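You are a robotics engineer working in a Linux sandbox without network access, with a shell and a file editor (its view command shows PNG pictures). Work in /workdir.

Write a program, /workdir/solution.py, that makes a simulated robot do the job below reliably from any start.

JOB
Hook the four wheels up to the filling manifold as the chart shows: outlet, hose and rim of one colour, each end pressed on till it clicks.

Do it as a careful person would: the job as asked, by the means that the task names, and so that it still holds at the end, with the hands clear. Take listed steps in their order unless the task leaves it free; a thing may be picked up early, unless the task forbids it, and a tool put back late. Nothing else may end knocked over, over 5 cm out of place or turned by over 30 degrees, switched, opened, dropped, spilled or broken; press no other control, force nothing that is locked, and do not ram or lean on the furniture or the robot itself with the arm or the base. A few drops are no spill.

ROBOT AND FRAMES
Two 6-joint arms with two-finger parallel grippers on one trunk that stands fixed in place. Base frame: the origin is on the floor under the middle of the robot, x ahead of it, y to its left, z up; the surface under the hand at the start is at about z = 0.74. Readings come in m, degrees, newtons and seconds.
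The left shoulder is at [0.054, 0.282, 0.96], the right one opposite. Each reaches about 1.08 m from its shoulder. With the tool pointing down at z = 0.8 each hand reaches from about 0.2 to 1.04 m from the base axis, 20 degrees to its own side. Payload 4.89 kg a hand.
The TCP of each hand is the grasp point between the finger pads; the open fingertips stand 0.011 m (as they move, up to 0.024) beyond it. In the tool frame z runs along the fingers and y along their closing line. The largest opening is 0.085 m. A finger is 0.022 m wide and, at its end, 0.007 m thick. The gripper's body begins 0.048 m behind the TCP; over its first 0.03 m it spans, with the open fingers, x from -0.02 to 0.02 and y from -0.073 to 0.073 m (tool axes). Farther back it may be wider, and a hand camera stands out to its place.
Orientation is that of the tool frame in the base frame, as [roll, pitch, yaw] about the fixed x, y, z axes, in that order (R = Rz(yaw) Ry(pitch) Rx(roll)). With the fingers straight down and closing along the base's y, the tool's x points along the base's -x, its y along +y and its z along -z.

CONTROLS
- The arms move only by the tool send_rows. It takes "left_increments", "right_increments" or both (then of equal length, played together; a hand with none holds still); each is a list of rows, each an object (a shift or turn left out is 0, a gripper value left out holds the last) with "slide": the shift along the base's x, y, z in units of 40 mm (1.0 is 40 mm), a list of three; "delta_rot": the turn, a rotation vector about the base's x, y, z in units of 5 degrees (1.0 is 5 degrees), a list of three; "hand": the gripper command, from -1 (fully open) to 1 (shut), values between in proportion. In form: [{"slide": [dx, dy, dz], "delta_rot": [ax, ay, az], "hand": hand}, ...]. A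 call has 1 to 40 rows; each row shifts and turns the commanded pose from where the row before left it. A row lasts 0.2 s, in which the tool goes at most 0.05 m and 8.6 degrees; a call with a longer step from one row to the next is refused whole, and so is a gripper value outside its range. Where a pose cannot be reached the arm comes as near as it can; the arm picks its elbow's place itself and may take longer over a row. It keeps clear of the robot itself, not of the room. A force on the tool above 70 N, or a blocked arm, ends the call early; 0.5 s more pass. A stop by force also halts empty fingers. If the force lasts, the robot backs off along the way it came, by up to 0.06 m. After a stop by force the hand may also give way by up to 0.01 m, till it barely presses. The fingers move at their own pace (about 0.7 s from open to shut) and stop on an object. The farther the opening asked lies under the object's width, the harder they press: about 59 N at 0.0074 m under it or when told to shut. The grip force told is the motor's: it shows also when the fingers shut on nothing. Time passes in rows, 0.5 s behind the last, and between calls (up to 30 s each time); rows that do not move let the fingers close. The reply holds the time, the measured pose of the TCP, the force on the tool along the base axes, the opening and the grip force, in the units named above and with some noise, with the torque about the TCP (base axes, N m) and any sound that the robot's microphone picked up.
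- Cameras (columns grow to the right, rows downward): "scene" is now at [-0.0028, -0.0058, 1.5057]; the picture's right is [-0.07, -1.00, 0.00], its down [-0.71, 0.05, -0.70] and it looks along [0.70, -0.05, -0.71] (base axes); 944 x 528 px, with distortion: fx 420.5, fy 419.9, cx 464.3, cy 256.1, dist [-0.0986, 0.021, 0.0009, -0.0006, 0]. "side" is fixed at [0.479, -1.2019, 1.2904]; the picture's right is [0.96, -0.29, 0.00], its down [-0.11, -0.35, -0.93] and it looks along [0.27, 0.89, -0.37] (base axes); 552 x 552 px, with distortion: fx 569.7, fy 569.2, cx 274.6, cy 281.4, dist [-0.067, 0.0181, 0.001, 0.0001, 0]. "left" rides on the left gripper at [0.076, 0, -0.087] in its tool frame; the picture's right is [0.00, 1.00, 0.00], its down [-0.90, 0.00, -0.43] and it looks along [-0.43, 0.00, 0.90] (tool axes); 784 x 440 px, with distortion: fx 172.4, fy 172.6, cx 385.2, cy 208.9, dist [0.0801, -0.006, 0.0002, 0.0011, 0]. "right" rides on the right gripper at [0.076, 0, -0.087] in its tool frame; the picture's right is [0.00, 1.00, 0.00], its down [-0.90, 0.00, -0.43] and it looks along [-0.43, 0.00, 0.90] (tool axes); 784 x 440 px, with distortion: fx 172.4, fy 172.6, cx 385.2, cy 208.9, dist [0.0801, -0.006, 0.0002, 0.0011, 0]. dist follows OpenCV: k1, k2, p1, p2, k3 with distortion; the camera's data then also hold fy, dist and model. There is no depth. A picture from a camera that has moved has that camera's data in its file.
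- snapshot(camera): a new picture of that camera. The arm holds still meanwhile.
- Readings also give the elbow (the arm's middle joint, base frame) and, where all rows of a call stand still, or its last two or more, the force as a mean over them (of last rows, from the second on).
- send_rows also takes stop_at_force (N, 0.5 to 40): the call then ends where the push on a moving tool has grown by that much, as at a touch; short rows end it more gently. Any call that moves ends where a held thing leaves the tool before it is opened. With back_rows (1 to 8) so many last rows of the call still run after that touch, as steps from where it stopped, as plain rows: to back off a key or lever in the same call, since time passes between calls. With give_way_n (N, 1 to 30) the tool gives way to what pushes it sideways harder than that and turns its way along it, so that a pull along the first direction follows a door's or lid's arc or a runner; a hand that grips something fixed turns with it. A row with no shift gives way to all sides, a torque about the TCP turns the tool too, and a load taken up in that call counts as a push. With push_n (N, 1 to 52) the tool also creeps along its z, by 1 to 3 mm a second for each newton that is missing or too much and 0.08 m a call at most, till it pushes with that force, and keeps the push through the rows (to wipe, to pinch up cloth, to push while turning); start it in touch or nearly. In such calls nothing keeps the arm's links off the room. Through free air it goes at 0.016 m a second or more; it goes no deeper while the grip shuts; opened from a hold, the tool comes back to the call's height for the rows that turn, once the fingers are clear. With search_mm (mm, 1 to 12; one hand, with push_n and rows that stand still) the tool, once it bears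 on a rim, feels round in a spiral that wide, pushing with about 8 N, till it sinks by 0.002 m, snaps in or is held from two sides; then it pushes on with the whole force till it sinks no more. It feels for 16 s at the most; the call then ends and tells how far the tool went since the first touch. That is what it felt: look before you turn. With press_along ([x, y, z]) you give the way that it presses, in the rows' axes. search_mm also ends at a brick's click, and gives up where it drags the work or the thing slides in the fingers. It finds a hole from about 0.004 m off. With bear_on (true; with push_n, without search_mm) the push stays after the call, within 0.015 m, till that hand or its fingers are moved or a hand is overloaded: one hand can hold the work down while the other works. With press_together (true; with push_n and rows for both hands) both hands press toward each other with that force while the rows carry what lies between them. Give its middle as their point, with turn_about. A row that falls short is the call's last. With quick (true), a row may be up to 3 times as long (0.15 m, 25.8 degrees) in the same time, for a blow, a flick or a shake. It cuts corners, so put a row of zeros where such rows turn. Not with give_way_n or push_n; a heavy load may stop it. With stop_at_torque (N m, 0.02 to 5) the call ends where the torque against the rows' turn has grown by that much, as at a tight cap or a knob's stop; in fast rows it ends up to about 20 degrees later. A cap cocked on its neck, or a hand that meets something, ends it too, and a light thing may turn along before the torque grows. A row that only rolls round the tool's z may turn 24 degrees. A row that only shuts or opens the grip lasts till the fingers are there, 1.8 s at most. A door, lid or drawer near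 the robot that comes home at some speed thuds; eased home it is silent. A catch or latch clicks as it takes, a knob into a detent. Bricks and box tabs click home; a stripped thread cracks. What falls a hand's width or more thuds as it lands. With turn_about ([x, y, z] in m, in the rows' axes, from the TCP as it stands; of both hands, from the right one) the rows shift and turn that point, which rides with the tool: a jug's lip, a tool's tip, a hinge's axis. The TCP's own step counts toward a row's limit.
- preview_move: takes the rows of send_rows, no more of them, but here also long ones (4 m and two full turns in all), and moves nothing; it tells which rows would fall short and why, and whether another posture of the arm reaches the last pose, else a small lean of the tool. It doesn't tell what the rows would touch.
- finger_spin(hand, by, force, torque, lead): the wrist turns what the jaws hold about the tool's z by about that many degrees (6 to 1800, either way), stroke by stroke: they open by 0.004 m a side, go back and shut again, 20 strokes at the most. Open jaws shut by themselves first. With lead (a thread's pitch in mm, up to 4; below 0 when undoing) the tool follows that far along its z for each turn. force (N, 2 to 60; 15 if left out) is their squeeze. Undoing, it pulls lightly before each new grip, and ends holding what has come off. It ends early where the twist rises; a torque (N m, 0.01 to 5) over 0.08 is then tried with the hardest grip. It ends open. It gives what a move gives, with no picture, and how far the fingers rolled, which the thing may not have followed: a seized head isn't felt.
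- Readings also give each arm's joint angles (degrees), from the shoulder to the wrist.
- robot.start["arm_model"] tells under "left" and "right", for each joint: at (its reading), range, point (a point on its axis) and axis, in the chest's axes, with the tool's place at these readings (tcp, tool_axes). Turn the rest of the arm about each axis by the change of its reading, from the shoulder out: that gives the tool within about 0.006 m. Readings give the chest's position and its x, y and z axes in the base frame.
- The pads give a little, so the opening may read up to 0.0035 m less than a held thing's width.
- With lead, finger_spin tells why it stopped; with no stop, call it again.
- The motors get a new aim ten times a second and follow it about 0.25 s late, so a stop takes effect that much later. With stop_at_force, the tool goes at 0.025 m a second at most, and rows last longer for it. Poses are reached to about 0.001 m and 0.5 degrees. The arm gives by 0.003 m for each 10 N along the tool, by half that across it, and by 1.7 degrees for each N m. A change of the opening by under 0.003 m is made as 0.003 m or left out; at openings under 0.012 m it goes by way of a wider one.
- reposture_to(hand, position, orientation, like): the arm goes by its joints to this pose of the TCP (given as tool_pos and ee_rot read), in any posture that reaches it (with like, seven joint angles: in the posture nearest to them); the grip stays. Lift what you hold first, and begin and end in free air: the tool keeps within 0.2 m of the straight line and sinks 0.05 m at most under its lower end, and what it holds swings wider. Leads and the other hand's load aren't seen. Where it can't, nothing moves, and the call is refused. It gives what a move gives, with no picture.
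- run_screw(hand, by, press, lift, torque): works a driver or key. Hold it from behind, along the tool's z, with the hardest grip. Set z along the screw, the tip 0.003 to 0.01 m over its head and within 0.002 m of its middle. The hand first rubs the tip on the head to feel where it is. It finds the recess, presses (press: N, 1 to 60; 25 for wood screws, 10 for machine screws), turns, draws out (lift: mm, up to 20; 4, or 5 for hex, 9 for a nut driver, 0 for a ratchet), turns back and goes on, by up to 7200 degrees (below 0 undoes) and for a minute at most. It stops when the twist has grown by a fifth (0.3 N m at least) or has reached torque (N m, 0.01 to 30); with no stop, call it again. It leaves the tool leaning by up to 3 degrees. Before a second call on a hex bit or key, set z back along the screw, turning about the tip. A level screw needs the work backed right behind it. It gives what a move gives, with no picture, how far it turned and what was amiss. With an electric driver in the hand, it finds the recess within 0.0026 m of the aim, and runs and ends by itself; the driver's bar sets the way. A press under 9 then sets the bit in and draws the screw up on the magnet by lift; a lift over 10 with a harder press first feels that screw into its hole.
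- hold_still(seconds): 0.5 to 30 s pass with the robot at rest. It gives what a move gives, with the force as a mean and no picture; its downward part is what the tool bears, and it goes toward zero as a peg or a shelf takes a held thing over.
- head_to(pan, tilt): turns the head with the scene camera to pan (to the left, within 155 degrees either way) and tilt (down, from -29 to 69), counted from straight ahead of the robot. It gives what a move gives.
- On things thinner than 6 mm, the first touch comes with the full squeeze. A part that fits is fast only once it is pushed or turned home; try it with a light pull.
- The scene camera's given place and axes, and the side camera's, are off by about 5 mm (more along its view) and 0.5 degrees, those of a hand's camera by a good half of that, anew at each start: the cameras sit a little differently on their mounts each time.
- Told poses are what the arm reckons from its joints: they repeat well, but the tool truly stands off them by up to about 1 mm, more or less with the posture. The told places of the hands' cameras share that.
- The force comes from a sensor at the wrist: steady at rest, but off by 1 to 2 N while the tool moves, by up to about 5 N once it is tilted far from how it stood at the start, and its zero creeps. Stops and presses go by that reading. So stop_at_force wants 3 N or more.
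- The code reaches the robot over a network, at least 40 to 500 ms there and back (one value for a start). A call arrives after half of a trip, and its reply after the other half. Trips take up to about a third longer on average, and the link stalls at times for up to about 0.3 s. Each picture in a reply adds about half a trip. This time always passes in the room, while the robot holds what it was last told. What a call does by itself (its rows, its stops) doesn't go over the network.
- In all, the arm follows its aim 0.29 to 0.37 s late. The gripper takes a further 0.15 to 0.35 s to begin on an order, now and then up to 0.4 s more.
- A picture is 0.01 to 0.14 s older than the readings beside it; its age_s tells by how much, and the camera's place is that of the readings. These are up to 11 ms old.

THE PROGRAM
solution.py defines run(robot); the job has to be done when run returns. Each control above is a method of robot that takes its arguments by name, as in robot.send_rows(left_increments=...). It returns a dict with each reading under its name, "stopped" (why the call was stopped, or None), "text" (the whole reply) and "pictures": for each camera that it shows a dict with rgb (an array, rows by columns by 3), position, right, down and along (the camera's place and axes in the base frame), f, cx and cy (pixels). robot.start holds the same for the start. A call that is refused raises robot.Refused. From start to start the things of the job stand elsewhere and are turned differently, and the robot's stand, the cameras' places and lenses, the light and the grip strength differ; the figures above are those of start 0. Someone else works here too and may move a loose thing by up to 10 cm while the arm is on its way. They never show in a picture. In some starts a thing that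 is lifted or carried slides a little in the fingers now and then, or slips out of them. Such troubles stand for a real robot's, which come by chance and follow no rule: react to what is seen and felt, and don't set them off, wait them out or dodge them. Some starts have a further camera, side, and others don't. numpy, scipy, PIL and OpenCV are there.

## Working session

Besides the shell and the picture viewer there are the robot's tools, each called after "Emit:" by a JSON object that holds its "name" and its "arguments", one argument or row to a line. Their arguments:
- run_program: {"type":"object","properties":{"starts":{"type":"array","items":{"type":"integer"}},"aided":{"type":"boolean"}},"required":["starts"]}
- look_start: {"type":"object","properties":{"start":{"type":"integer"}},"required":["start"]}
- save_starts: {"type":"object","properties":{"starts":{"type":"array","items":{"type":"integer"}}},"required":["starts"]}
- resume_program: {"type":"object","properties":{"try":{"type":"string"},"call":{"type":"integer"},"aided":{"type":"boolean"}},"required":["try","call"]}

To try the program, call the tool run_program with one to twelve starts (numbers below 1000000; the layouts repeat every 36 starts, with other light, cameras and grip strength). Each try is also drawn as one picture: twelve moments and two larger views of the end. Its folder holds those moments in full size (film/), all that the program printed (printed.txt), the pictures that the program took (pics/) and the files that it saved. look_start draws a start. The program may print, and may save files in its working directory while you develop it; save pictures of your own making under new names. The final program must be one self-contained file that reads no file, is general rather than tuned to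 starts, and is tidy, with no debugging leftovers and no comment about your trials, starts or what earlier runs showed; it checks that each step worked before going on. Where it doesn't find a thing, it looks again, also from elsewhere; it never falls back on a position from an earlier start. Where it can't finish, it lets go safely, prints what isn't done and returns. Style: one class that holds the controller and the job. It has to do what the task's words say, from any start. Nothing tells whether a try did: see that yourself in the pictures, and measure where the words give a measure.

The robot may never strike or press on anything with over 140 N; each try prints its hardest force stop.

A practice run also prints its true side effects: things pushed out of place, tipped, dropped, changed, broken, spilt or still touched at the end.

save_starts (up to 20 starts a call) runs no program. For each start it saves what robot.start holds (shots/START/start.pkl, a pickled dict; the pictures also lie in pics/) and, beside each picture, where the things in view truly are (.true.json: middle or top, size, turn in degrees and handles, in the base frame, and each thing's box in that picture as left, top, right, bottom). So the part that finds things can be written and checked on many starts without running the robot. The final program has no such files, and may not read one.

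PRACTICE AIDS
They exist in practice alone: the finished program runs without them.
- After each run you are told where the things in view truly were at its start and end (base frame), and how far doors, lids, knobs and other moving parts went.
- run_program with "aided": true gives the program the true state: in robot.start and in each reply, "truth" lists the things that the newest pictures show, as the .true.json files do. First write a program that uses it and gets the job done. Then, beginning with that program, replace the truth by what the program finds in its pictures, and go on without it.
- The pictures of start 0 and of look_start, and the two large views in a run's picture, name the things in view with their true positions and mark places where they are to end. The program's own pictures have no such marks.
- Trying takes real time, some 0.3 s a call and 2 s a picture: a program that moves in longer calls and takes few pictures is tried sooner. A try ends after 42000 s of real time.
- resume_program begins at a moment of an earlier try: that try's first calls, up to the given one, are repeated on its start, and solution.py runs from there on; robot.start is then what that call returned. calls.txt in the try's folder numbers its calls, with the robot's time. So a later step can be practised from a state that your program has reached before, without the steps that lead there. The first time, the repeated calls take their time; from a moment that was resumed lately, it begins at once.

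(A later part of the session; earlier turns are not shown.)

```bash
cd /workdir && cat src/e_plan*
```

```text
# ---------------------------------------------------------------- room for the gripper

@lru_cache
def gripper_points(opening):
    return np.vstack([block_points(block, 0.009) for block in gripper_blocks(opening)])


def placed(pose, points):
    return pose[0] + points @ pose[1].T


def moved(pose, offset):
    return pose[0] + offset, pose[1]


def count_inside(blocks, poses, points, margin=0.005):
    """How many of the points lie in or close to some blocks of the tool, in any of some poses."""
    x, y, z = np.array([(points - position) @ rotation for position, rotation in poses]).T
    inside = np.zeros(x.shape, bool)
    for one, other in np.array(blocks):
        part = np.clip((z - one[0]) / (other[0] - one[0]), 0, 1)
        near_z, x0, x1, y0, y1 = (start + part * (end - start) for start, end in zip(one, other))
        inside |= np.max([np.abs(z - near_z), x0 - x, x - x1, y0 - y, y - y1], 0) < margin
    return inside.any(1).sum()


def room_of(scene, poses, opening):
    """The least gap between the gripper in some poses and the things that do not give way."""
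    return clearance(scene, np.vstack([placed(pose, gripper_points(opening)) for pose in poses])).min()


def other_hoses(scene, colour):
    """Points on the hoses of the other colours and on their loose ends."""
    points = [cloud for paint, cloud in scene.hoses.items() if paint != colour]
    points += [cone(fit.middle, fit.axis, start, end, radius - 0.003)[::4] for fit in scene.ends.values()
               if fit.colour != colour for start, end, radius, _ in FITTING[fit.kind].parts]
    return np.vstack(points)


def can_reach(scene, hand, poses):
    """Whether an arm gets to all these poses with its wrist clear of the table and the work."""
    if not all(reachable(hand, *pose) for pose in poses):
        return False
    joints = np.vstack([posture(hand, *pose).joints for pose in poses])
    return min(clearance(scene, joints).min(), joints[:, 2].min() - TABLE) > 0.08


def holding(held, place, azimuth, dip=90):
    """The tool's pose with the held end at a place, its tip dipping by some degrees, its hose toward an azimuth."""
    cos, sin = np.cos(np.radians(dip)), np.sin(np.radians(dip))
    rotation = (frame(sin * DOWN - cos * level(azimuth), cos * DOWN + sin * level(azimuth))
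                @ frame(held.axis, np.array([0, 0, 1.0])).T)
    return place - rotation @ held.middle, rotation


def facing(pose):
    """The azimuth toward which a pose leads the hose of a held end."""
    return azimuth_of(np.cross(DOWN, pose[1][:, 1]))


def in_tool(pose, fit):
    return Record(middle=(fit.middle - pose[0]) @ pose[1], axis=fit.axis @ pose[1])


def pivoted(held, degrees):
    """A held end as it would sit between the pads if it were tipped toward the palm about its ferrule."""
    axis = turn((0, 1, 0), degrees) @ held.axis
    return Record(middle=held.middle + 0.02 * (axis - held.axis), axis=axis)


def grasps_of(scene, fit):
    """The ways to take a hose end, the fingers slanting so that its tip stands free, or else a piece of hose."""
    slants, least_depth = ((90, 65, 45), 0.002) if fit.kind == "hose" else ((45, 55, 65, 75), 0.0055)
    own = scene.hoses[fit.colour]
    soft = np.vstack([other_hoses(scene, fit.colour), own[np.linalg.norm(own - fit.middle, axis=1) > 0.045]])
    soft = soft[np.linalg.norm((soft - fit.middle)[:, :2], axis=1) < 0.2]
    up, sideways = across(fit.axis)
    options = []
    for slant, roll in product(slants, range(-180, 180, 12)):
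        inward = -np.cos(np.radians(roll)) * up - np.sin(np.radians(roll)) * sideways
        rotation = frame(np.cos(np.radians(slant)) * fit.axis + np.sin(np.radians(slant)) * inward, fit.axis)
        corner = fit.middle + fit.axis * min(0, 0.016 - 0.022 * np.sin(np.radians(slant)))
        touching = corner - rotation @ (-0.011, 0, finger_reach(GRIP_WIDTH)), rotation
        for opening in (0.036, 0.027):
            lowest = min(placed(touching, gripper_points(width))[:, 2].min() for width in (opening, GRIP_WIDTH))
            depth = min(0.012, (lowest - TABLE - 0.0012) / max(-inward[2], 0.05))
            if depth < least_depth or inward[2] > 0.3:
                continue
            pose = moved(touching, inward * depth)
            way_in = [moved(pose, -inward * back) for back in (0, 0.012, 0.03, APPROACH)]
            room = room_of(scene, way_in[::2], opening)
            if room < 0.002:
                continue
            way_in += [moved(way_in[-1], rise * UP) for rise in (0.03, 0.07, 0.11, 0.15)]
            tip = finger_reach(opening)
            jaws = [[(z, -0.011, 0.011, -opening / 2 - 0.008, opening / 2 + 0.008) for z in (tip, tip - 0.035)]]
            cost = (0.05 * abs(slant - slants[0]) + 400 * max(least_depth + 0.002 - depth, 0) + 0.6 * (opening < 0.03)
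                    + 300 * max(0.008 - room, 0) + 0.5 * (1 + rotation[2, 2]) + 0.003 * abs(roll)
                    + count_inside(jaws, [pose], soft, 0.0035)
                    + 0.1 * count_inside(gripper_blocks(opening), way_in, soft))
            options.append(Record(pose=pose, inward=inward, opening=opening, slant=slant, cost=cost,
                                  held=in_tool(pose, fit)))
    return options


def best_grasp(scene, hand, grasps, luck):
    """The cheapest of some grasps that a hand can reach. Luck adds to each cost, so that a second try differs."""
    for grasp in sorted(grasps, key=lambda grasp: grasp.cost + luck()):
        if can_reach(scene, hand, [grasp.pose, moved(grasp.pose, -APPROACH * grasp.inward)]):
            return grasp
    return None


def seatings_of(scene, fit, held, opening=LET_GO):
    """The azimuths from which a held end can be pressed on and left again, with what each costs."""
    place, soft = seated_middle(scene, fit.colour, fit.kind), other_hoses(scene, fit.colour)
    options = []
    for azimuth in range(-130, 131, 10):
        pose = holding(held, place, azimuth)
        way = [pose, moved(pose, 0.035 * UP), moved(pose, 0.075 * UP), moved(pose, 0.015 * UP - 0.04 * level(azimuth))]
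        room = room_of(scene, way[::3], opening)
        if room > 0.002:
            cost = 300 * max(0.005 - room, 0) + 0.08 * count_inside(gripper_blocks(opening), way, soft)
            options.append(Record(azimuth=azimuth, place=place, way=way, cost=cost))
    return options


# ---------------------------------------------------------------- leading a hose

def hose_length(scene, colour):
    outer = np.linalg.norm(scene.sockets[colour, "plug"] - scene.manifold.middle) > OUTLET_PITCH
    return OUTER_HOSE if outer else INNER_HOSE


def anchor_of(scene, colour):
    """The socket of the end that is on, for a hose that is begun; None for a loose one."""
    return next((scene.sockets[colour, kind] for kind in FITTING if (colour, kind) in scene.on), None)


def loose_ends(scene, colour):
    """Where the paint stops at those ends of a hose that were found lying loose."""
    return [fit.middle + 0.01 * fit.axis for fit in scene.ends.values() if fit.colour == colour]


def runs_from(points, place):
    """How far along a traced hose its points lie from the one nearest to a place."""
    gaps = np.linalg.norm(points[:, None] - points, axis=-1)
    links = np.maximum(gaps * (gaps < 0.02), minimum_spanning_tree(gaps).toarray())
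    return dijkstra(links, directed=False, indices=np.linalg.norm(points - place, axis=1).argmin())


def far_end(scene, colour, place):
    """The end of a loose hose that lies farther along it from a place."""
    ends = loose_ends(scene, colour)
    points = np.vstack([scene.hoses[colour], place] + ends)
    runs = runs_from(points, place)
    if len(ends) == 2:
        return ends[runs[-2:].argmax()]
    return points[np.argmax(runs * (runs < hose_length(scene, colour) + 0.08))]


def lies_on(upper, lower):
    """Whether one traced hose lies across another."""
    def count_over(points, others):
        offsets = points[:, None] - others[others[:, 2] < TABLE + 0.03]
        near = (np.linalg.norm(offsets[..., :2], axis=-1) < 0.011) & (np.abs(offsets[..., 2]) < 0.025)
        return ((offsets[..., 2] * near).sum(1) > 0.003 * near.sum(1)).sum()

    return count_over(upper, lower) > max(2, 1.5 * count_over(lower, upper))


def astray(scene, colour):
    """Whether a hose lies over or among the manifold and the wheels."""
    points = scene.hoses[colour]
    behind = (points - scene.manifold.middle) @ scene.manifold.front < 0.015
    return (behind & (clearance(scene, points * (1, 1, 0) + (TABLE + 0.03) * UP) < 0.005)).sum() > 5


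def landing_cost(scene, colour, spot):
    """How ill a spot suits a hose's free end. It belongs on the open strip in front of the manifold."""
    spot = at_height(spot, TABLE + 0.01)
    offset = spot - scene.manifold.middle
    before, room = offset @ scene.manifold.front, clearance(scene, spot)
    if not 0.02 < before < 0.18 or abs(offset @ scene.manifold.along) > 0.56 or room < 0.02:
        return np.inf
    gaps = [np.linalg.norm(fit.middle - spot) for fit in scene.ends.values() if fit.colour != colour]
    crowd = sum((np.linalg.norm(points - spot, axis=1) < 0.025).sum() for paint, points in scene.hoses.items() if paint != colour)
    return (50 * max(0.06 - room, 0) + 50 * max(before - 0.125, 0) + 0.04 * crowd
            + sum(30 * max(0.045 - gap, 0) for gap in gaps))


def span_of(link, height):
    """How far off on the table the free end of a taut hose lies when its other end is held at a height."""
    return np.sqrt(max(link ** 2 - (height - TABLE - 0.01) ** 2, 0))


def towed(scene, link, free, places):
    """Where a hose's free end comes to lie when the hose is led through some places, and what that way costs.

    It costs to draw the end over things, and to push the hose together or swing it round while its end lies.
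    """
    path = np.vstack([np.linspace(start, end, 1 + int(np.linalg.norm(end - start) / 0.025), endpoint=False)
                      for start, end in zip(places, places[1:])] + [places[-1]])
    track = []
    for place in path:
        offset = (free - place) * (1, 1, 0)
        offset *= min(1, span_of(link, place[2]) / (np.linalg.norm(offset) + 1e-9))
        free = at_height(place + offset, max(TABLE + 0.01, place[2] - link))
        track.append(free)
    track = np.array(track)
    chords = (track - path) / link
    flatness = np.linalg.norm(chords[:, :2], axis=1)
    caught = sum(clearance(scene, path + part * link * chords) < 0.005 for part in (0.7, 0.85, 1))
    snags = np.linalg.norm(np.diff(track[:, :2], axis=0), axis=1) @ (caught * flatness)[1:]
    pushed = np.maximum(-np.diff(np.linalg.norm(chords, axis=1)), 0).sum()
    swung = np.abs(wrap(np.diff(azimuth_of(chords.T)))) @ (np.minimum(flatness[1:], flatness[:-1]) > 0.15)
    return free, 10 * snags + 12 * pushed ** 2 + (swung / 90) ** 2


def hoisting(place, free, link):
    """Places that lift a hose from its near end until it hangs clear over where its free end lay."""
    top = at_height(free, TABLE + link + 0.06)
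    return [at_height(top + np.cos(angle) * (place - top), place[2] + np.sin(angle) * (top[2] - place[2]))
            for angle in np.radians([22, 45, 68, 90])]


def lowering(landing, place, link):
    """Places that set a hanging hose's free end down on a spot and lay the hose, taut, toward a place."""
    foot, toward = at_height(landing, TABLE + 0.01), unit((place - landing) * (1, 1, 0))
    angles = np.linspace(np.pi / 2, np.arcsin((place[2] - foot[2]) / link), 5)[:-1]
    return [foot + (link + 0.05) * UP] + [foot + link * (np.cos(angle) * toward + np.sin(angle) * UP) for angle in angles]


def bearing(scene, offset):
    """The azimuth of an offset, counted from the manifold's front."""
    return wrap(azimuth_of(offset) - azimuth_of(scene.manifold.front))


def sweeping(scene, anchor, start, end, radius, height):
    """Places that swing a hose round the end that is on, by the front, from one place toward another."""
    polar = [(bearing(scene, place - anchor), min(np.linalg.norm((place - anchor)[:2]), radius)) for place in (start, end)]
    return [at_height(anchor + distance * level(azimuth_of(scene.manifold.front) + angle), height)
            for angle, distance in np.linspace(*polar, 2 + int(abs(polar[1][0] - polar[0][0]) / 25))[:-1]]


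def turned_to(anchor, places, azimuths):
    """For each place the azimuth between two given ones that faces an anchor best, beginning with the first."""
    return [azimuths[0]] + [np.clip(azimuth_of(anchor - place), min(azimuths), max(azimuths)) for place in places[1:]]


def way_of(places, azimuths, dips):
    """Places, each with an azimuth and a dip; those given run evenly from the first place to the last."""
    at = np.linspace(1, 0, len(places))[::-1]
    return list(zip(places, *(np.interp(at, np.linspace(0, 1, len(values)), values) for values in (azimuths, dips))))


def trails_of(scene, fit):
    """The ways for a hose's first end to its socket: dragging the hose along, or hanging it up and laying it anew."""
    colour, front = fit.colour, scene.manifold.front
    over, link = at_height(scene.sockets[colour, fit.kind], CARRY), hose_length(scene, colour) - 0.027
    free, span = far_end(scene, colour, fit.middle), span_of(link, CARRY)
    trails = [Record(lift=[at_height(fit.middle, CARRY - 0.04)], carry=[over + before * front], cost=before)
              for before in (0.09, 0.13, 0.17)]
    for landing in (over + span * level(azimuth) for azimuth in range(-180, 180, 6)):
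        if np.isfinite(landing_cost(scene, colour, landing)):
            trails.append(Record(lift=hoisting(fit.middle, free, link), carry=lowering(landing, over, link), cost=2.5))
    soft = other_hoses(scene, colour)
    onward = bearing(scene, scene.sockets[colour, other_end(fit.kind)] - over)
    for trail in trails:
        trail.landing, cost = towed(scene, link, free, [fit.middle] + trail.lift + trail.carry + [over])
        trail.azimuth = azimuth_of(trail.landing - over)
        slack = 1 - np.linalg.norm((trail.landing - over)[:2]) / span
        arch = np.linspace(over, trail.landing, 20)[1:15]
        trail.cost += (cost + landing_cost(scene, colour, trail.landing + 0.04 * slack * front)
                       + max(abs(bearing(scene, trail.landing - over) - onward) - 130, 0) / 25
                       + 100 * max(0.012 - clearance(scene, arch).min(), 0)
                       + 0.2 * (cKDTree(soft).query(arch)[0] < 0.015).sum())
    return [trail for trail in trails if np.isfinite(trail.cost)]


def layings_of(scene, piece, free):
    """The ways to lay a hose that is held by a piece out straight, with its free end in front of the manifold."""
    manifold, colour, length = scene.manifold, piece.colour, hose_length(scene, piece.colour)
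    anchor, layings = anchor_of(scene, colour), []
    if anchor is not None:
        run = length + 0.03 - piece.beyond
        radius, height = (np.interp(run, (0.08, 0.15, 0.22, 0.28, 0.35, 0.5), values) for values in
                          ((0.04, 0.105, 0.15, 0.21, 0.28, 0.43), (0.16, 0.145, 0.08, 0.025, 0.014, 0.014)))
        for angle in range(-180, 180, 6):
            place = at_height(anchor + radius * level(angle), TABLE + height)
            sweep = sweeping(scene, anchor, piece.middle, place, 0.55 * run, min(CARRY + piece.beyond, CARRY + 0.4 * run))
            cost = landing_cost(scene, colour, anchor + (length - 0.06) * level(angle))
            layings.append(Record(lift=sweep[:1], carry=sweep[1:], place=place, azimuth=wrap(angle + 180), cost=cost))
        return [laying for laying in layings if np.isfinite(laying.cost)]
    link = length - 0.015 - piece.beyond
    ends = np.array([fit.middle for fit in scene.ends.values() if fit.colour != colour]).reshape(-1, 3)
    lying = cKDTree(other_hoses(scene, colour))
    for before, along, sign in product((0.07, 0.095, 0.12, 0.145), np.arange(-0.48, 0.49, 0.06), (1, -1)):
        place = at_height(manifold.middle + before * manifold.front + along * manifold.along, TABLE + 0.014)
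        toward = sign * manifold.along
        near_cost = landing_cost(scene, colour, place - piece.beyond * toward)
        low = CARRY - 0.04 + piece.beyond
        for lift, carry, cost in (([at_height(piece.middle, low)], [at_height(place + 0.15 * toward, low)], 0),
                                  (hoisting(piece.middle, free, link), lowering(place + (link + 0.07) * toward, place, link), 2)):
            if np.isfinite(near_cost):
                landing, towing = towed(scene, link, free, [piece.middle] + lift + carry + [place])
                line = np.linspace(place, landing + 0.07 * unit(landing - place), 20)
                cost += (near_cost + towing + landing_cost(scene, colour, line[-1]) + 20 * (link - (landing - place) @ toward)
                         + 100 * np.maximum(0.035 - np.linalg.norm(line[:, None] - ends, axis=-1).min(0), 0).sum()
                         + 0.4 * (lying.query(line)[0] < 0.018).sum())
                layings.append(Record(lift=lift, carry=carry, place=place, azimuth=azimuth_of(toward), cost=cost))
    return [laying for laying in layings if np.isfinite(laying.cost)]


# ---------------------------------------------------------------- plans

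def turn_of(scene, colour):
    """How long a hose may wait. One that is begun goes first, then one that lies in the way.

    The others fill the row of outlets from its middle, so that no outlet is left between two hoses.
    """
    if anchor_of(scene, colour) is not None:
        return -30
    if astray(scene, colour):
        return -12
    taken = [scene.sockets[paint, "plug"] for paint, _ in scene.on] or [scene.manifold.middle]
    apart = np.linalg.norm(taken - scene.sockets[colour, "plug"], axis=1).min() > 1.2 * OUTLET_PITCH
    return 3 * (hose_length(scene, colour) == OUTER_HOSE) + 9 * apart


def ranked_tasks(scene):
    """A rank for each end to put on and each hose to lay anew. A hose that covers or crowds another may go before it."""
    turns = {colour: turn_of(scene, colour) for colour in PAINT if any((colour, kind) not in scene.on for kind in FITTING)}
    pairs = list(permutations(turns, 2))
    covering = [(one, other) for one, other in pairs if lies_on(scene.hoses[one], scene.hoses[other])]
    crowding = [(one, other) for one, other in pairs for end in loose_ends(scene, other)
                if (np.linalg.norm(scene.hoses[one] - end, axis=1) < 0.03).any()]
    ranks = {}
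    for colour, rank in turns.items():
        delay = 8 * any(other == colour for _, other in covering)
        ranks.update({end: rank + delay for end in scene.ends if end[0] == colour})
        ranks[colour, "hose"] = 4.5 + min([rank + delay] + [turns[other] + delay / 4 for one, other in covering + crowding if one == colour])
    return ranks


def cheapest(scene, plans):
    """The plan that costs least once its ways are turned into poses that the arm can reach; None if there is none."""
    best = Record(cost=np.inf)
    for plan in sorted(plans, key=lambda plan: plan.cost)[:200]:
        if plan.cost >= best.cost:
            break
        wanted = [holding(plan.grasp.held, *step) for step in plan.lift + plan.carry]
        poses = [within_reach(plan.hand, pose) for pose in wanted]
        if can_reach(scene, plan.hand, poses) and room_of(scene, poses, GRIP_WIDTH) > 0:
            path = path_through(plan.hand, poses + [plan.goal], 0.03)
            plan.cost += (8 * sum(np.linalg.norm(pose[0] - aim[0]) for pose, aim in zip(poses, wanted))
                          + 0.08 * count_inside(gripper_blocks(GRIP_WIDTH), path, other_hoses(scene, plan.fit.colour)))
            plan.lift, plan.carry = poses[:len(plan.lift)], poses[len(plan.lift):]
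            best = min(best, plan, key=lambda plan: plan.cost)
    return best if np.isfinite(best.cost) else None


def press_plan(scene, fit, luck):
    """The cheapest way to bring a hose end to its socket."""
    grasps, anchor = grasps_of(scene, fit), anchor_of(scene, fit.colour)
    trails = trails_of(scene, fit) if anchor is None else []
    plans = []
    for hand, slant in product(SIDE, sorted({grasp.slant for grasp in grasps})):
        grasp = best_grasp(scene, hand, [grasp for grasp in grasps if grasp.slant == slant], luck)
        for seating in seatings_of(scene, fit, grasp.held) if grasp else []:
            if not can_reach(scene, hand, seating.way):
                continue
            azimuths, upright = (facing(grasp.pose), seating.azimuth), 90 - slant
            common = dict(hand=hand, fit=fit, grasp=grasp, seating=seating, goal=seating.way[2])
            cost = grasp.cost + seating.cost + luck() + 30 * max(0.04 - posture(hand, *seating.way[2]).spare, 0)
            for trail in trails:
                plans.append(Record(**common, lift=way_of(trail.lift, azimuths[:1], [upright]), landing=trail.landing,
                                    carry=way_of(trail.carry, azimuths[1:], [upright, 70]),
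                                    cost=cost + trail.cost + (wrap(seating.azimuth - trail.azimuth) / 45) ** 2))
            for before in (0, 0.08) if anchor is not None else ():
                via = at_height(seating.place + before * scene.manifold.front, CARRY)
                sweep = sweeping(scene, anchor, fit.middle, via, hose_length(scene, fit.colour) - 0.12, CARRY)
                plans.append(Record(**common, lift=way_of(sweep[:1], azimuths[:1], [70]), landing=anchor,
                                    carry=way_of(sweep[1:] + [via], turned_to(anchor, sweep, azimuths)[1:] + [azimuths[1]], [90]),
                                    cost=cost + before + 0.3 * (wrap(seating.azimuth - azimuth_of(anchor - seating.place)) / 45) ** 2))
    return cheapest(scene, plans)


def reseat_plan(scene, colour, kind, last_azimuth, luck):
    """The cheapest way to grip an end that stands in its socket by its ferrule, across the way it was last held.

    The pads then set it upright, and their lowest corners bear on its shoulder, so that it cannot slide.
    """
    scene = Record(**{**vars(scene), "on": scene.on - {(colour, kind)}})
    fit, axis = Record(colour=colour, kind=kind), unit([1, 0, 1])
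    held = Record(axis=axis, middle=(0.011, 0, finger_reach(FERRULE_WIDTH)) - FITTING[kind].shoulder * axis)
    arch = scene.hoses[colour]
    arch = arch[np.linalg.norm((arch - scene.sockets[colour, kind])[:, :2], axis=1) > 0.025]
    opening = 0.056 if kind == "chuck" else LET_GO
    plans = [Record(hand=hand, fit=fit, seating=seating, opening=opening,
                    cost=seating.cost + luck() + 4 * (level(seating.azimuth) @ level(last_azimuth)) ** 2
                    + 0.08 * count_inside(gripper_blocks(opening), seating.way, arch) - SIDE[hand] * seating.place[1])
             for hand, seating in product(SIDE, seatings_of(scene, fit, held, opening)) if can_reach(scene, hand, seating.way)]
    return min(plans, key=lambda plan: plan.cost, default=None)


def laying_plans(scene, hand, piece, grasp, layings):
    """Plans that lay a hose down in each of some ways, with one hand and one grasp."""
    plans, upright = [], 90 - grasp.slant
    for laying in layings:
        goal = holding(grasp.held, laying.place, laying.azimuth, 0)
        if can_reach(scene, hand, [goal]) and room_of(scene, [goal], LET_GO) > 0.004:
            azimuths = facing(grasp.pose), laying.azimuth
            turning = azimuths if anchor_of(scene, piece.colour) is not None else azimuths[1:]
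            plans.append(Record(hand=hand, fit=piece, grasp=grasp, seating=None, goal=goal,
                                lift=way_of(laying.lift, azimuths[:1], [upright]),
                                carry=way_of(laying.carry + [laying.place + 0.04 * UP], turning, [upright, upright, 0]),
                                cost=grasp.cost + laying.cost + 30 * piece.beyond + abs(azimuths[1] - azimuths[0]) / 360))
    return plans


def pieces_of(scene, colour):
    """Straight pieces of a hose that might be gripped. Each points to the nearest free end, some way beyond it."""
    points, anchor, ends = scene.hoses[colour], anchor_of(scene, colour), loose_ends(scene, colour)
    if len(points) < 10:
        return []
    if anchor is None:
        one = far_end(scene, colour, points.mean(0))
        ways, wanted = [runs_from(points, end) for end in (one, far_end(scene, colour, one))], (0.06, 0.1, 0.16)
    else:
        length = hose_length(scene, colour)
        ways = [runs_from(points, end) for end in ends] + [length + 0.05 - runs_from(points, anchor + 0.02 * UP)]
        wanted = np.arange(0.06, length - 0.07, 0.03)
    pieces = []
    for way, beyond in product(ways, wanted):
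        near = np.abs(way - beyond) < 0.016
        if near.sum() >= 4 and np.ptp(points[near], axis=0).max() < 0.045:
            middle = points[near].mean(0)
            axis = unit((beyond - way[near]) @ (points[near] - middle))
            if middle[2] < TABLE + 0.008:
                middle, axis = at_height(middle, TABLE + HOSE_WIDTH / 2), unit(axis * (1, 1, 0))
            pieces.append(Record(colour=colour, kind="hose", middle=middle, axis=axis, beyond=beyond))
    return [piece for piece in pieces if all(np.linalg.norm(piece.middle - end) > 0.04 for end in ends)]


def shift_plan(scene, colour, luck):
    """The cheapest way to take a hose by a piece near its end and lay it out in front of the manifold."""
    plans = []
    for piece in pieces_of(scene, colour):
        grasps = grasps_of(scene, piece)
        chosen = {hand: best_grasp(scene, hand, grasps, luck) for hand in SIDE}
        if any(chosen.values()):
            layings = layings_of(scene, piece, far_end(scene, colour, piece.middle + piece.beyond * piece.axis))
            for laying in layings:
                laying.cost += luck()
            plans += [plan for hand, grasp in chosen.items() if grasp for plan in laying_plans(scene, hand, piece, grasp, layings)]
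    return cheapest(scene, plans)
```

```bash
cd /workdir && cat src/f_job*
```

```text
# ---------------------------------------------------------------- the job

class WheelHookUp:
    """Drives the robot through the job: look over the table, put one hose end on, look again."""

    STATIONS = [((0.55, 0.22), 25), ((0.69, 0.14), 15), ((0.82, 0.22), -5), ((0.74, 0.45), 5)]
    FURTHER_STATIONS = [((0.82, 0.4), -10), ((0.77, 0.13), 0), ((0.62, 0.36), 25)]
    PARKING = ((0.52, 0.66), 0)
    MOST_STEPS = 30

    # The tries at a socket: the degrees by which the end is taken to be tipped in the hand, and the mm to feel round.
    TRIES = {"plug": [(0, 3), (7, 3), (0, 5), (-6, 3), (12, 3)], "chuck": [(0, 5), (7, 5), (-7, 5)]}

    def __init__(self, robot):
        self.robot = robot
        self.reading = robot.start
        self.mounts = {}
        self.told_places = {}
        for hand in SIDE:
            picture = robot.start["pictures"][hand]
            self.told_places[hand] = (picture["position"] - self.pose(hand)[0]) @ tool_rotation(picture)
        self.scene = Record(manifold=None, wheels={}, sockets={}, on=set(), hoses={}, ends={})
        self.pressed = {}
        self.snaps = 0
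        self.setbacks = Counter()
        self.random = np.random.default_rng(0)

    # ---- moving and feeling

    def pose(self, hand):
        return (np.array(self.reading[hand + "_tool_pos"]),
                Rotation.from_euler("xyz", self.reading[hand + "_ee_rot"], degrees=True).as_matrix())

    def height(self, hand):
        return self.reading[hand + "_tool_pos"][2]

    def width(self, hand):
        return self.reading[hand + "_gripper_width"]

    def force(self, hand):
        return np.array(self.reading.get(hand + "_mean force", self.reading[hand + "_force"]))

    def force_at_rest(self, hand):
        self.send({hand: [{}] * 3})
        return self.force(hand)

    def send(self, rows, **options):
        """Plays rows, given by hand, and tells whether they ran to their end."""
        count = max(map(len, rows.values()))
        for first in range(0, count, 40):
            part = {hand + "_increments": (own + [{}] * (count - len(own)))[first:first + 40] for hand, own in rows.items()}
            self.reading = self.robot.send_rows(**part, **options)
            self.snaps += "snap" in self.reading["text"]
            if self.reading["stopped"]:
                return False
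        return True

    def rows_to(self, hand, poses, step=ROW_SHIFT, opening=None):
        rows = rows_through(path_through(hand, [self.pose(hand), *poses], step)) + [{}]
        if opening is not None:
            rows[0]["hand"] = grip_value(opening)
        return rows

    def go(self, hand, *poses, step=ROW_SHIFT, opening=None, **options):
        return self.send({hand: self.rows_to(hand, poses, step, opening)}, **options)

    def shift(self, hand, offset):
        """Moves the hand's aim by a small offset, whatever it presses on."""
        count = 1 + int(np.linalg.norm(offset) / 0.005)
        return self.send({hand: [{"slide": (offset / count / 0.04).tolist()}] * count + [{}] * 3})

    def grip(self, hand, opening):
        self.send({hand: [{"hand": grip_value(opening)}]})

    def holds(self, plan):
        return abs(self.width(plan.hand) - (HOSE_WIDTH - 0.001 if plan.fit.kind == "hose" else GRIP_WIDTH + 0.001)) < 0.0028

    def travel_height(self):
        """A height for the hands that is clear of the arches of the hoses."""
        finished = [colour for colour in PAINT if all((colour, kind) in self.scene.on for kind in FITTING)]
        return TABLE + 0.28 + 0.08 * any(hose_length(self.scene, colour) == OUTER_HOSE for colour in finished)

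    def aloft(self, hand, pose):
        return within_reach(hand, (at_height(pose[0], max(self.travel_height(), pose[0][2])), pose[1]))

    def go_both(self, place, lean):
        """Takes the open hands to a place and its mirror image at travelling height."""
        poses = {hand: self.aloft(hand, (np.array([place[0], place[1] * side, 0]), leaning(0, lean))) for hand, side in SIDE.items()}
        self.send({hand: self.rows_to(hand, [pose], opening=OPEN) for hand, pose in poses.items()})

    def withdraw(self, hand):
        """Lifts the empty hand out of the work, slipping aside if a hose has caught on it, and takes it to its own side."""
        for limit, azimuth in product((5, 10), (180, 90 * SIDE[hand], -90 * SIDE[hand], 0)):
            if self.go(hand, self.aloft(hand, self.pose(hand)), stop_at_force=limit):
                break
            self.go(hand, moved(self.pose(hand), 0.03 * DOWN + 0.07 * level(azimuth)), stop_at_force=limit)
        self.go(hand, self.aloft(hand, (np.array([0.68, 0.22 * SIDE[hand], 0]), leaning(0, 15))))

    # ---- looking

    def picture(self, hand):
        return self.robot.snapshot(camera=hand)["pictures"][hand]

    def look(self, hand):
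        return make_view(self.picture(hand), self.mounts[hand], self.told_places[hand], self.width(hand))

    def look_round(self, stations):
        """The views of both hands from some stations, which shift a little once something has gone amiss."""
        pictures = {hand: [] for hand in SIDE}
        for place, lean in stations:
            aside = self.random.uniform((-0.05, -0.01), (0.01, 0.05)) if any(self.setbacks.values()) else 0
            self.go_both(np.array(place) + aside, lean)
            for hand in SIDE:
                pictures[hand].append(self.picture(hand))
        self.mounts = self.mounts or {hand: camera_mount(pictures[hand]) for hand in SIDE}
        return [make_view(picture, self.mounts[hand], self.told_places[hand], OPEN) for hand in SIDE for picture in pictures[hand]]

    def survey(self):
        """Looks over the table, from further places if anything is missing, and tells whether the sockets are known."""
        views = []
        for stations in (self.STATIONS, self.FURTHER_STATIONS):
            views += self.look_round(stations)
            all_sockets = self.find_sockets(views)
            if self.scene.manifold and self.find_hoses(views) and all_sockets:
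                break
        self.go_both(*self.PARKING)
        return self.scene.manifold is not None

    def find_sockets(self, views):
        """Notes the wheels, valves and outlets, and tells whether they all show. A hidden valve goes with its wheel."""
        scene, count = self.scene, 0
        for colour in PAINT:
            wheel = find_wheel(views, colour)
            valve = None if wheel is None else find_valve(views, colour, wheel)
            count += valve is not None
            if valve is None and wheel is not None and colour in scene.wheels:
                valve = scene.sockets[colour, "chuck"] + wheel - scene.wheels[colour]
            if valve is not None:
                scene.wheels[colour], scene.sockets[colour, "chuck"] = wheel, valve
        if len(scene.wheels) == len(PAINT) and not scene.manifold:
            scene.manifold = find_manifold(views, scene.wheels)
        if scene.manifold:
            scene.sockets.update({(colour, "plug"): top for colour, top in scene.manifold.outlets.items()})
        return count == len(PAINT)

    def find_hoses(self, views):
        """Traces the hoses and tells whether every end shows: on where it was pressed on, and loose otherwise."""
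        scene = self.scene
        scene.on, scene.ends = {end for end in self.pressed if not is_bare(views, scene, *end)}, {}
        for colour in sorted(PAINT, key=lambda colour: colour == "yellow"):
            points, thickness = trace_hose(views, scene, colour)
            scene.hoses[colour] = thinned(points)
            scene.ends.update({(colour, fit.kind): fit for fit in find_fittings(views, scene, colour, points, thickness)})
        for end, fit in scene.ends.items():
            if np.linalg.norm(fit.middle - seated_middle(scene, *end)) > 0.02:
                self.pressed.pop(end, None)
        return scene.on == set(self.pressed) and len(scene.on) + len(scene.ends) == len(ENDS)

    # ---- handling a hose

    def take(self, plan):
        """Grips a hose end or a piece of hose and gives its pose in the tool, or None with the hand open again."""
        hand, fit, grasp = plan.hand, plan.fit, plan.grasp
        before = moved(grasp.pose, -APPROACH * grasp.inward)
        self.go(hand, self.aloft(hand, self.pose(hand)), self.aloft(hand, before), opening=grasp.opening)
        if self.go(hand, before, step=0.015) and self.go(hand, moved(grasp.pose, -0.022 * grasp.inward), stop_at_force=6):
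            near = fit if fit.kind == "hose" else refit(self.look(hand), self.scene, fit)
            if near and np.linalg.norm(near.middle - fit.middle) < 0.006:
                offset = near.middle - fit.middle
                aim = moved(grasp.pose, (offset - grasp.inward * (offset @ grasp.inward)) * (1, 1, 0))
                self.go(hand, aim, step=0.004, stop_at_force=7)
                if np.linalg.norm(self.pose(hand)[0] - aim[0]) < 0.003:
                    self.grip(hand, 0.002 * (fit.kind == "hose"))
                    if self.holds(plan):
                        held = in_tool(self.pose(hand), near)
                        held.middle[1], held.axis = 0, unit(held.axis * (1, 0, 1))
                        return held
                    self.grip(hand, grasp.opening)
        self.go(hand, before, step=0.015)
        return None

    def lead(self, plan, poses, step, **options):
        """Takes what is held through some poses. One stop by force is passed over: the sensor drifts as the wrist turns."""
        path = path_through(plan.hand, [self.pose(plan.hand), *poses], step)
        for _ in range(2):
            position, rotation = self.pose(plan.hand)
            passed = np.argmin([np.linalg.norm(p - position) + 0.05 * np.linalg.norm(r - rotation) for p, r in path[:-1]])
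            arrived = self.go(plan.hand, *path[passed + 1:], step=step, **options)
            if arrived or not self.holds(plan):
                break
        return arrived and self.holds(plan)

    def carry(self, plan, way_out=()):
        """Lifts what is held and brings it near its place, minding the pull of a hose that lies or is on."""
        tied = {} if anchor_of(self.scene, plan.fit.colour) is None else {"stop_at_force": 8}
        return self.lead(plan, [*way_out, *plan.lift], ROW_SHIFT, stop_at_force=7) and self.lead(plan, plan.carry, 0.018, **tied)

    def set_down(self, hand, pose):
        """Lowers what is held to a pose, or until it touches, and lets go of it."""
        self.go(hand, pose, stop_at_force=4)
        self.grip(hand, LET_GO)
        self.go(hand, moved(self.pose(hand), 0.04 * UP), step=0.01)

    def retrace(self, plan):
        """Takes what is held back along the way it came and lets go of it there."""
        way = [moved(plan.grasp.pose, -0.02 * plan.grasp.inward + 0.01 * UP)] + plan.lift + plan.carry
        passed = np.argmin([np.linalg.norm(pose[0] - self.pose(plan.hand)[0]) for pose in way])
        self.go(plan.hand, *way[:max(passed, 1)][::-1], stop_at_force=9)
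        self.set_down(plan.hand, moved(plan.grasp.pose, 0.003 * UP))

    def give_back(self, plan, held):
        """Lays a hose whose end did not go on out on the table again, or only opens the hand if the end is lost."""
        hand, scene, pose = plan.hand, self.scene, self.pose(plan.hand)
        if not self.holds(plan):
            self.grip(hand, LET_GO)
            return
        piece = Record(colour=plan.fit.colour, kind=plan.fit.kind, middle=placed(pose, held.middle), beyond=0.012)
        grasp = Record(pose=pose, held=held, slant=plan.grasp.slant, cost=0)
        back = cheapest(scene, laying_plans(scene, hand, piece, grasp, layings_of(scene, piece, plan.landing)))
        if back and self.carry(back):
            self.set_down(hand, back.goal)
        else:
            self.retrace(plan)

    def line_up(self, plan, held):
        """Looks at the held end and its socket from just over it. Gives the end's pose in the tool, or None."""
        hand, scene, colour, kind = plan.hand, self.scene, plan.fit.colour, plan.fit.kind
        azimuth, views = plan.seating.azimuth, []
        for aside in ((0.025, -0.025) if kind == "chuck" else (0,)):
            place = at_height(scene.sockets[colour, kind] + aside * level(azimuth + 90), CARRY - 0.01)
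            if not (self.go(hand, holding(held, place, azimuth), step=0.012) and self.holds(plan)):
                return None
            views.append(self.look(hand))
        if kind == "chuck" and not self.sight_valve(views, colour, level(azimuth)):
            return None
        return held_pose(views[-1], plan.fit, held)

    def sight_valve(self, views, colour, ahead):
        """Corrects a valve's place by close views, which tell little of its distance. False if its wheel has moved."""
        scene, wheel = self.scene, find_wheel(views, colour)
        valve = None if wheel is None else find_valve(views, colour, wheel)
        if valve is None:
            return wheel is not None and np.linalg.norm(wheel - scene.wheels[colour]) < 0.015
        offset = valve - scene.sockets[colour, "chuck"]
        scene.sockets[colour, "chuck"] = valve - ahead * np.clip(offset @ ahead, -0.005, 0.005)
        if np.linalg.norm(offset) > 0.015:
            scene.wheels[colour] = wheel
            return False
        return True

    def press_on(self, plan, held, search):
        """Sets the held end into its socket and presses. Tells whether it went in; if not, it is lifted off again."""
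        hand, end, fitting = plan.hand, (plan.fit.colour, plan.fit.kind), FITTING[plan.fit.kind]
        position, rotation = holding(held, seated_middle(self.scene, *end), plan.seating.azimuth)
        tip = held.middle + fitting.tip * held.axis
        mouth = (self.scene.sockets[end] - rotation @ tip)[2]
        if not (self.go(hand, (at_height(position, mouth + 0.03), rotation), step=0.012)
                and self.go(hand, (at_height(position, mouth + 0.004), rotation), stop_at_force=5)):
            return False
        press = Record(hand=hand, free=self.force_at_rest(hand), snaps=self.snaps, seat=position[2])
        self.go(hand, (position + 0.002 * UP, rotation), step=0.002, stop_at_force=8)
        if mouth - self.height(hand) < fitting.entry[0]:
            self.send({hand: [{}] * 5}, push_n=10, search_mm=search, press_along=DOWN.tolist())
            self.send({hand: self.rows_to(hand, [(placed(self.pose(hand), tip) - rotation @ tip, rotation)]) + [{}] * 2})
        inside = self.enters(press, mouth, *fitting.entry[1:]) or self.snaps > press.snaps
        if inside:
            self.press_down(press, 48)
            self.pressed[end] = Record(azimuth=plan.seating.azimuth, snapped=self.snaps > press.snaps)
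        self.ease_off(press)
        if not inside:
            self.go(hand, (at_height(self.pose(hand)[0], mouth + 0.03), rotation), step=0.003, stop_at_force=5)
        return inside

    def enters(self, press, mouth, light_depth, firm_depth):
        """Pushes lightly, then firmly, and tells whether the end is in its socket: not on the mouth, nor slid off it."""
        hand, start = press.hand, self.pose(press.hand)[0]
        self.press_down(press, 8)
        depth, drift = mouth - self.height(hand), np.linalg.norm((self.pose(hand)[0] - start)[:2])
        return (light_depth < depth < 0.0116 - drift / 2
                and self.press_down(press, 18) > 18 and mouth - self.height(hand) > firm_depth)

    def press_down(self, press, limit):
        """Presses ever harder, with no force sideways, until firmly past a snap, to a limit, or past the seat.

        The press holds the force on the free tool and the snaps heard before it. Gives the last push.
        """
        for _ in range(25):
            load = self.force(press.hand) - press.free
            enough = min(limit, 24) if self.snaps > press.snaps else limit
            if load[2] > enough or self.height(press.hand) < press.seat - 0.003:
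                break
            self.shift(press.hand, 0.003 * DOWN + 0.0002 * load * (1, 1, 0))
        return load[2]

    def ease_off(self, press):
        for _ in range(6):
            load = self.force(press.hand) - press.free
            if np.linalg.norm(load) < 3:
                break
            self.shift(press.hand, load * (0.0002, 0.0002, 0.0005))

    def leave(self, plan):
        """Lets go of a seated end and backs out from under its hose."""
        hand, back = plan.hand, -level(plan.seating.azimuth)
        self.grip(hand, LET_GO)
        pose = self.pose(hand)
        self.go(hand, moved(pose, 0.04 * back + 0.015 * UP), moved(pose, 0.07 * back + 0.08 * UP), stop_at_force=8)

    # ---- the job

    def luck(self, task):
        """A source of random extra costs, so that a task that went amiss is tried in another way."""
        return lambda: self.random.uniform(0, min(self.setbacks[task], 3))

    def next_plan(self):
        """What to do next: reseat an end that is stuck, or else the task with the best rank and the cheapest plan."""
        scene = self.scene
        for end in self.missing():
            plan = (end in scene.on and self.setbacks[end] < 6
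                    and reseat_plan(scene, *end, self.pressed[end].azimuth, self.luck(end)))
            if plan:
                return plan
        best = Record(rank=np.inf, plan=None)
        for rank, task in sorted((rank + self.setbacks[task] * (2 + self.setbacks[task]), task)
                                 for task, rank in ranked_tasks(scene).items()):
            if rank < best.rank:
                plan = (press_plan(scene, scene.ends[task], self.luck(task)) if task in scene.ends
                        else shift_plan(scene, task[0], self.luck(task)))
                if plan and rank + plan.cost < best.rank:
                    best = Record(rank=rank + plan.cost, plan=plan)
        return best.plan

    def lay_anew(self, plan):
        """Takes a hose by a piece and lays it out straight. As no end is put on by that, it tells False."""
        if self.take(plan):
            if self.carry(plan, [moved(plan.grasp.pose, -0.03 * plan.grasp.inward + 0.01 * UP)]):
                self.set_down(plan.hand, plan.goal)
            elif self.holds(plan):
                self.retrace(plan)
        return False

    def put_on(self, plan):
        """Takes a hose end and presses it on. Tells whether it went into its socket.

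        The camera cannot see how an end is tipped between the pads, so the tries after a miss allow for that.
        """
        held = self.take(plan)
        if not held:
            return False
        if not self.carry(plan, [moved(plan.grasp.pose, -0.03 * plan.grasp.inward + 0.01 * UP)]):
            if self.holds(plan):
                self.retrace(plan)
            return False
        for pivot, search in self.TRIES[plan.fit.kind]:
            seen = self.line_up(plan, held)
            if not seen:
                break
            held = seen
            if self.press_on(plan, pivoted(held, pivot), search):
                self.leave(plan)
                return True
        self.give_back(plan, held)
        return False

    def take_ferrule(self, plan):
        """Closes the pads on a standing end's ferrule, going higher or lower if they meet its grip or its hose."""
        for _ in range(3):
            self.grip(plan.hand, 0.002)
            too_wide = self.width(plan.hand) - FERRULE_WIDTH
            if abs(too_wide) < 0.0025:
                return True
            self.grip(plan.hand, LET_GO)
            self.shift(plan.hand, 0.003 * np.sign(too_wide) * UP)
        return False

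    def reseat(self, plan):
        """Grips an end that is stuck short of its snap by its ferrule and presses harder. Tells whether it snapped."""
        hand, end, seated = plan.hand, (plan.fit.colour, plan.fit.kind), plan.seating.way[0]
        pose, state = moved(seated, 0.005 * UP), self.pressed[end]
        before = moved(pose, 0.01 * UP - APPROACH * level(plan.seating.azimuth))
        state.azimuth = plan.seating.azimuth
        self.go(hand, self.aloft(hand, before), opening=plan.opening)
        if self.go(hand, before, pose, stop_at_force=6):
            press = Record(hand=hand, free=self.force_at_rest(hand), snaps=self.snaps, seat=seated[0][2])
            if self.take_ferrule(plan):
                self.press_down(press, 58)
                self.ease_off(press)
                state.snapped = self.snaps > press.snaps
            elif self.setbacks[end]:
                del self.pressed[end]
                self.scene.on.remove(end)
            self.leave(plan)
        return state.snapped

    def step(self, plan):
        """Carries a plan out and takes the hand away empty."""
        hand, task = plan.hand, (plan.fit.colour, plan.fit.kind)
        action = self.reseat if task in self.scene.on else self.put_on if task in ENDS else self.lay_anew
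        try:
            self.setbacks[task] += not action(plan)
        except self.robot.Refused as refusal:
            print("A move was refused:", refusal)
            self.setbacks[task] += 1
            if 0.004 < self.width(hand) < LET_GO - 0.01:
                self.set_down(hand, (at_height(self.pose(hand)[0], TABLE + 0.04), self.pose(hand)[1]))
        if self.width(hand) < LET_GO - 0.01:
            self.grip(hand, LET_GO)
        self.withdraw(hand)

    def missing(self):
        return [end for end in ENDS if end not in self.scene.on or not self.pressed[end].snapped]

    def work(self):
        """Looks and acts by turns until every end is on, or until nothing more can be found to do."""
        for steps_left in range(self.MOST_STEPS, -1, -1):
            found = self.survey()
            if not self.missing():
                return
            plan = found and steps_left and self.next_plan()
            self.setbacks["survey"] = 0 if plan else self.setbacks["survey"] + 1
            if plan:
                self.step(plan)
            elif self.setbacks["survey"] > 5:
                break
        print("Not done: these hose ends are not clicked on: " + ", ".join(" ".join(end) for end in self.missing()))


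def run(robot):
    WheelHookUp(robot).work()
```

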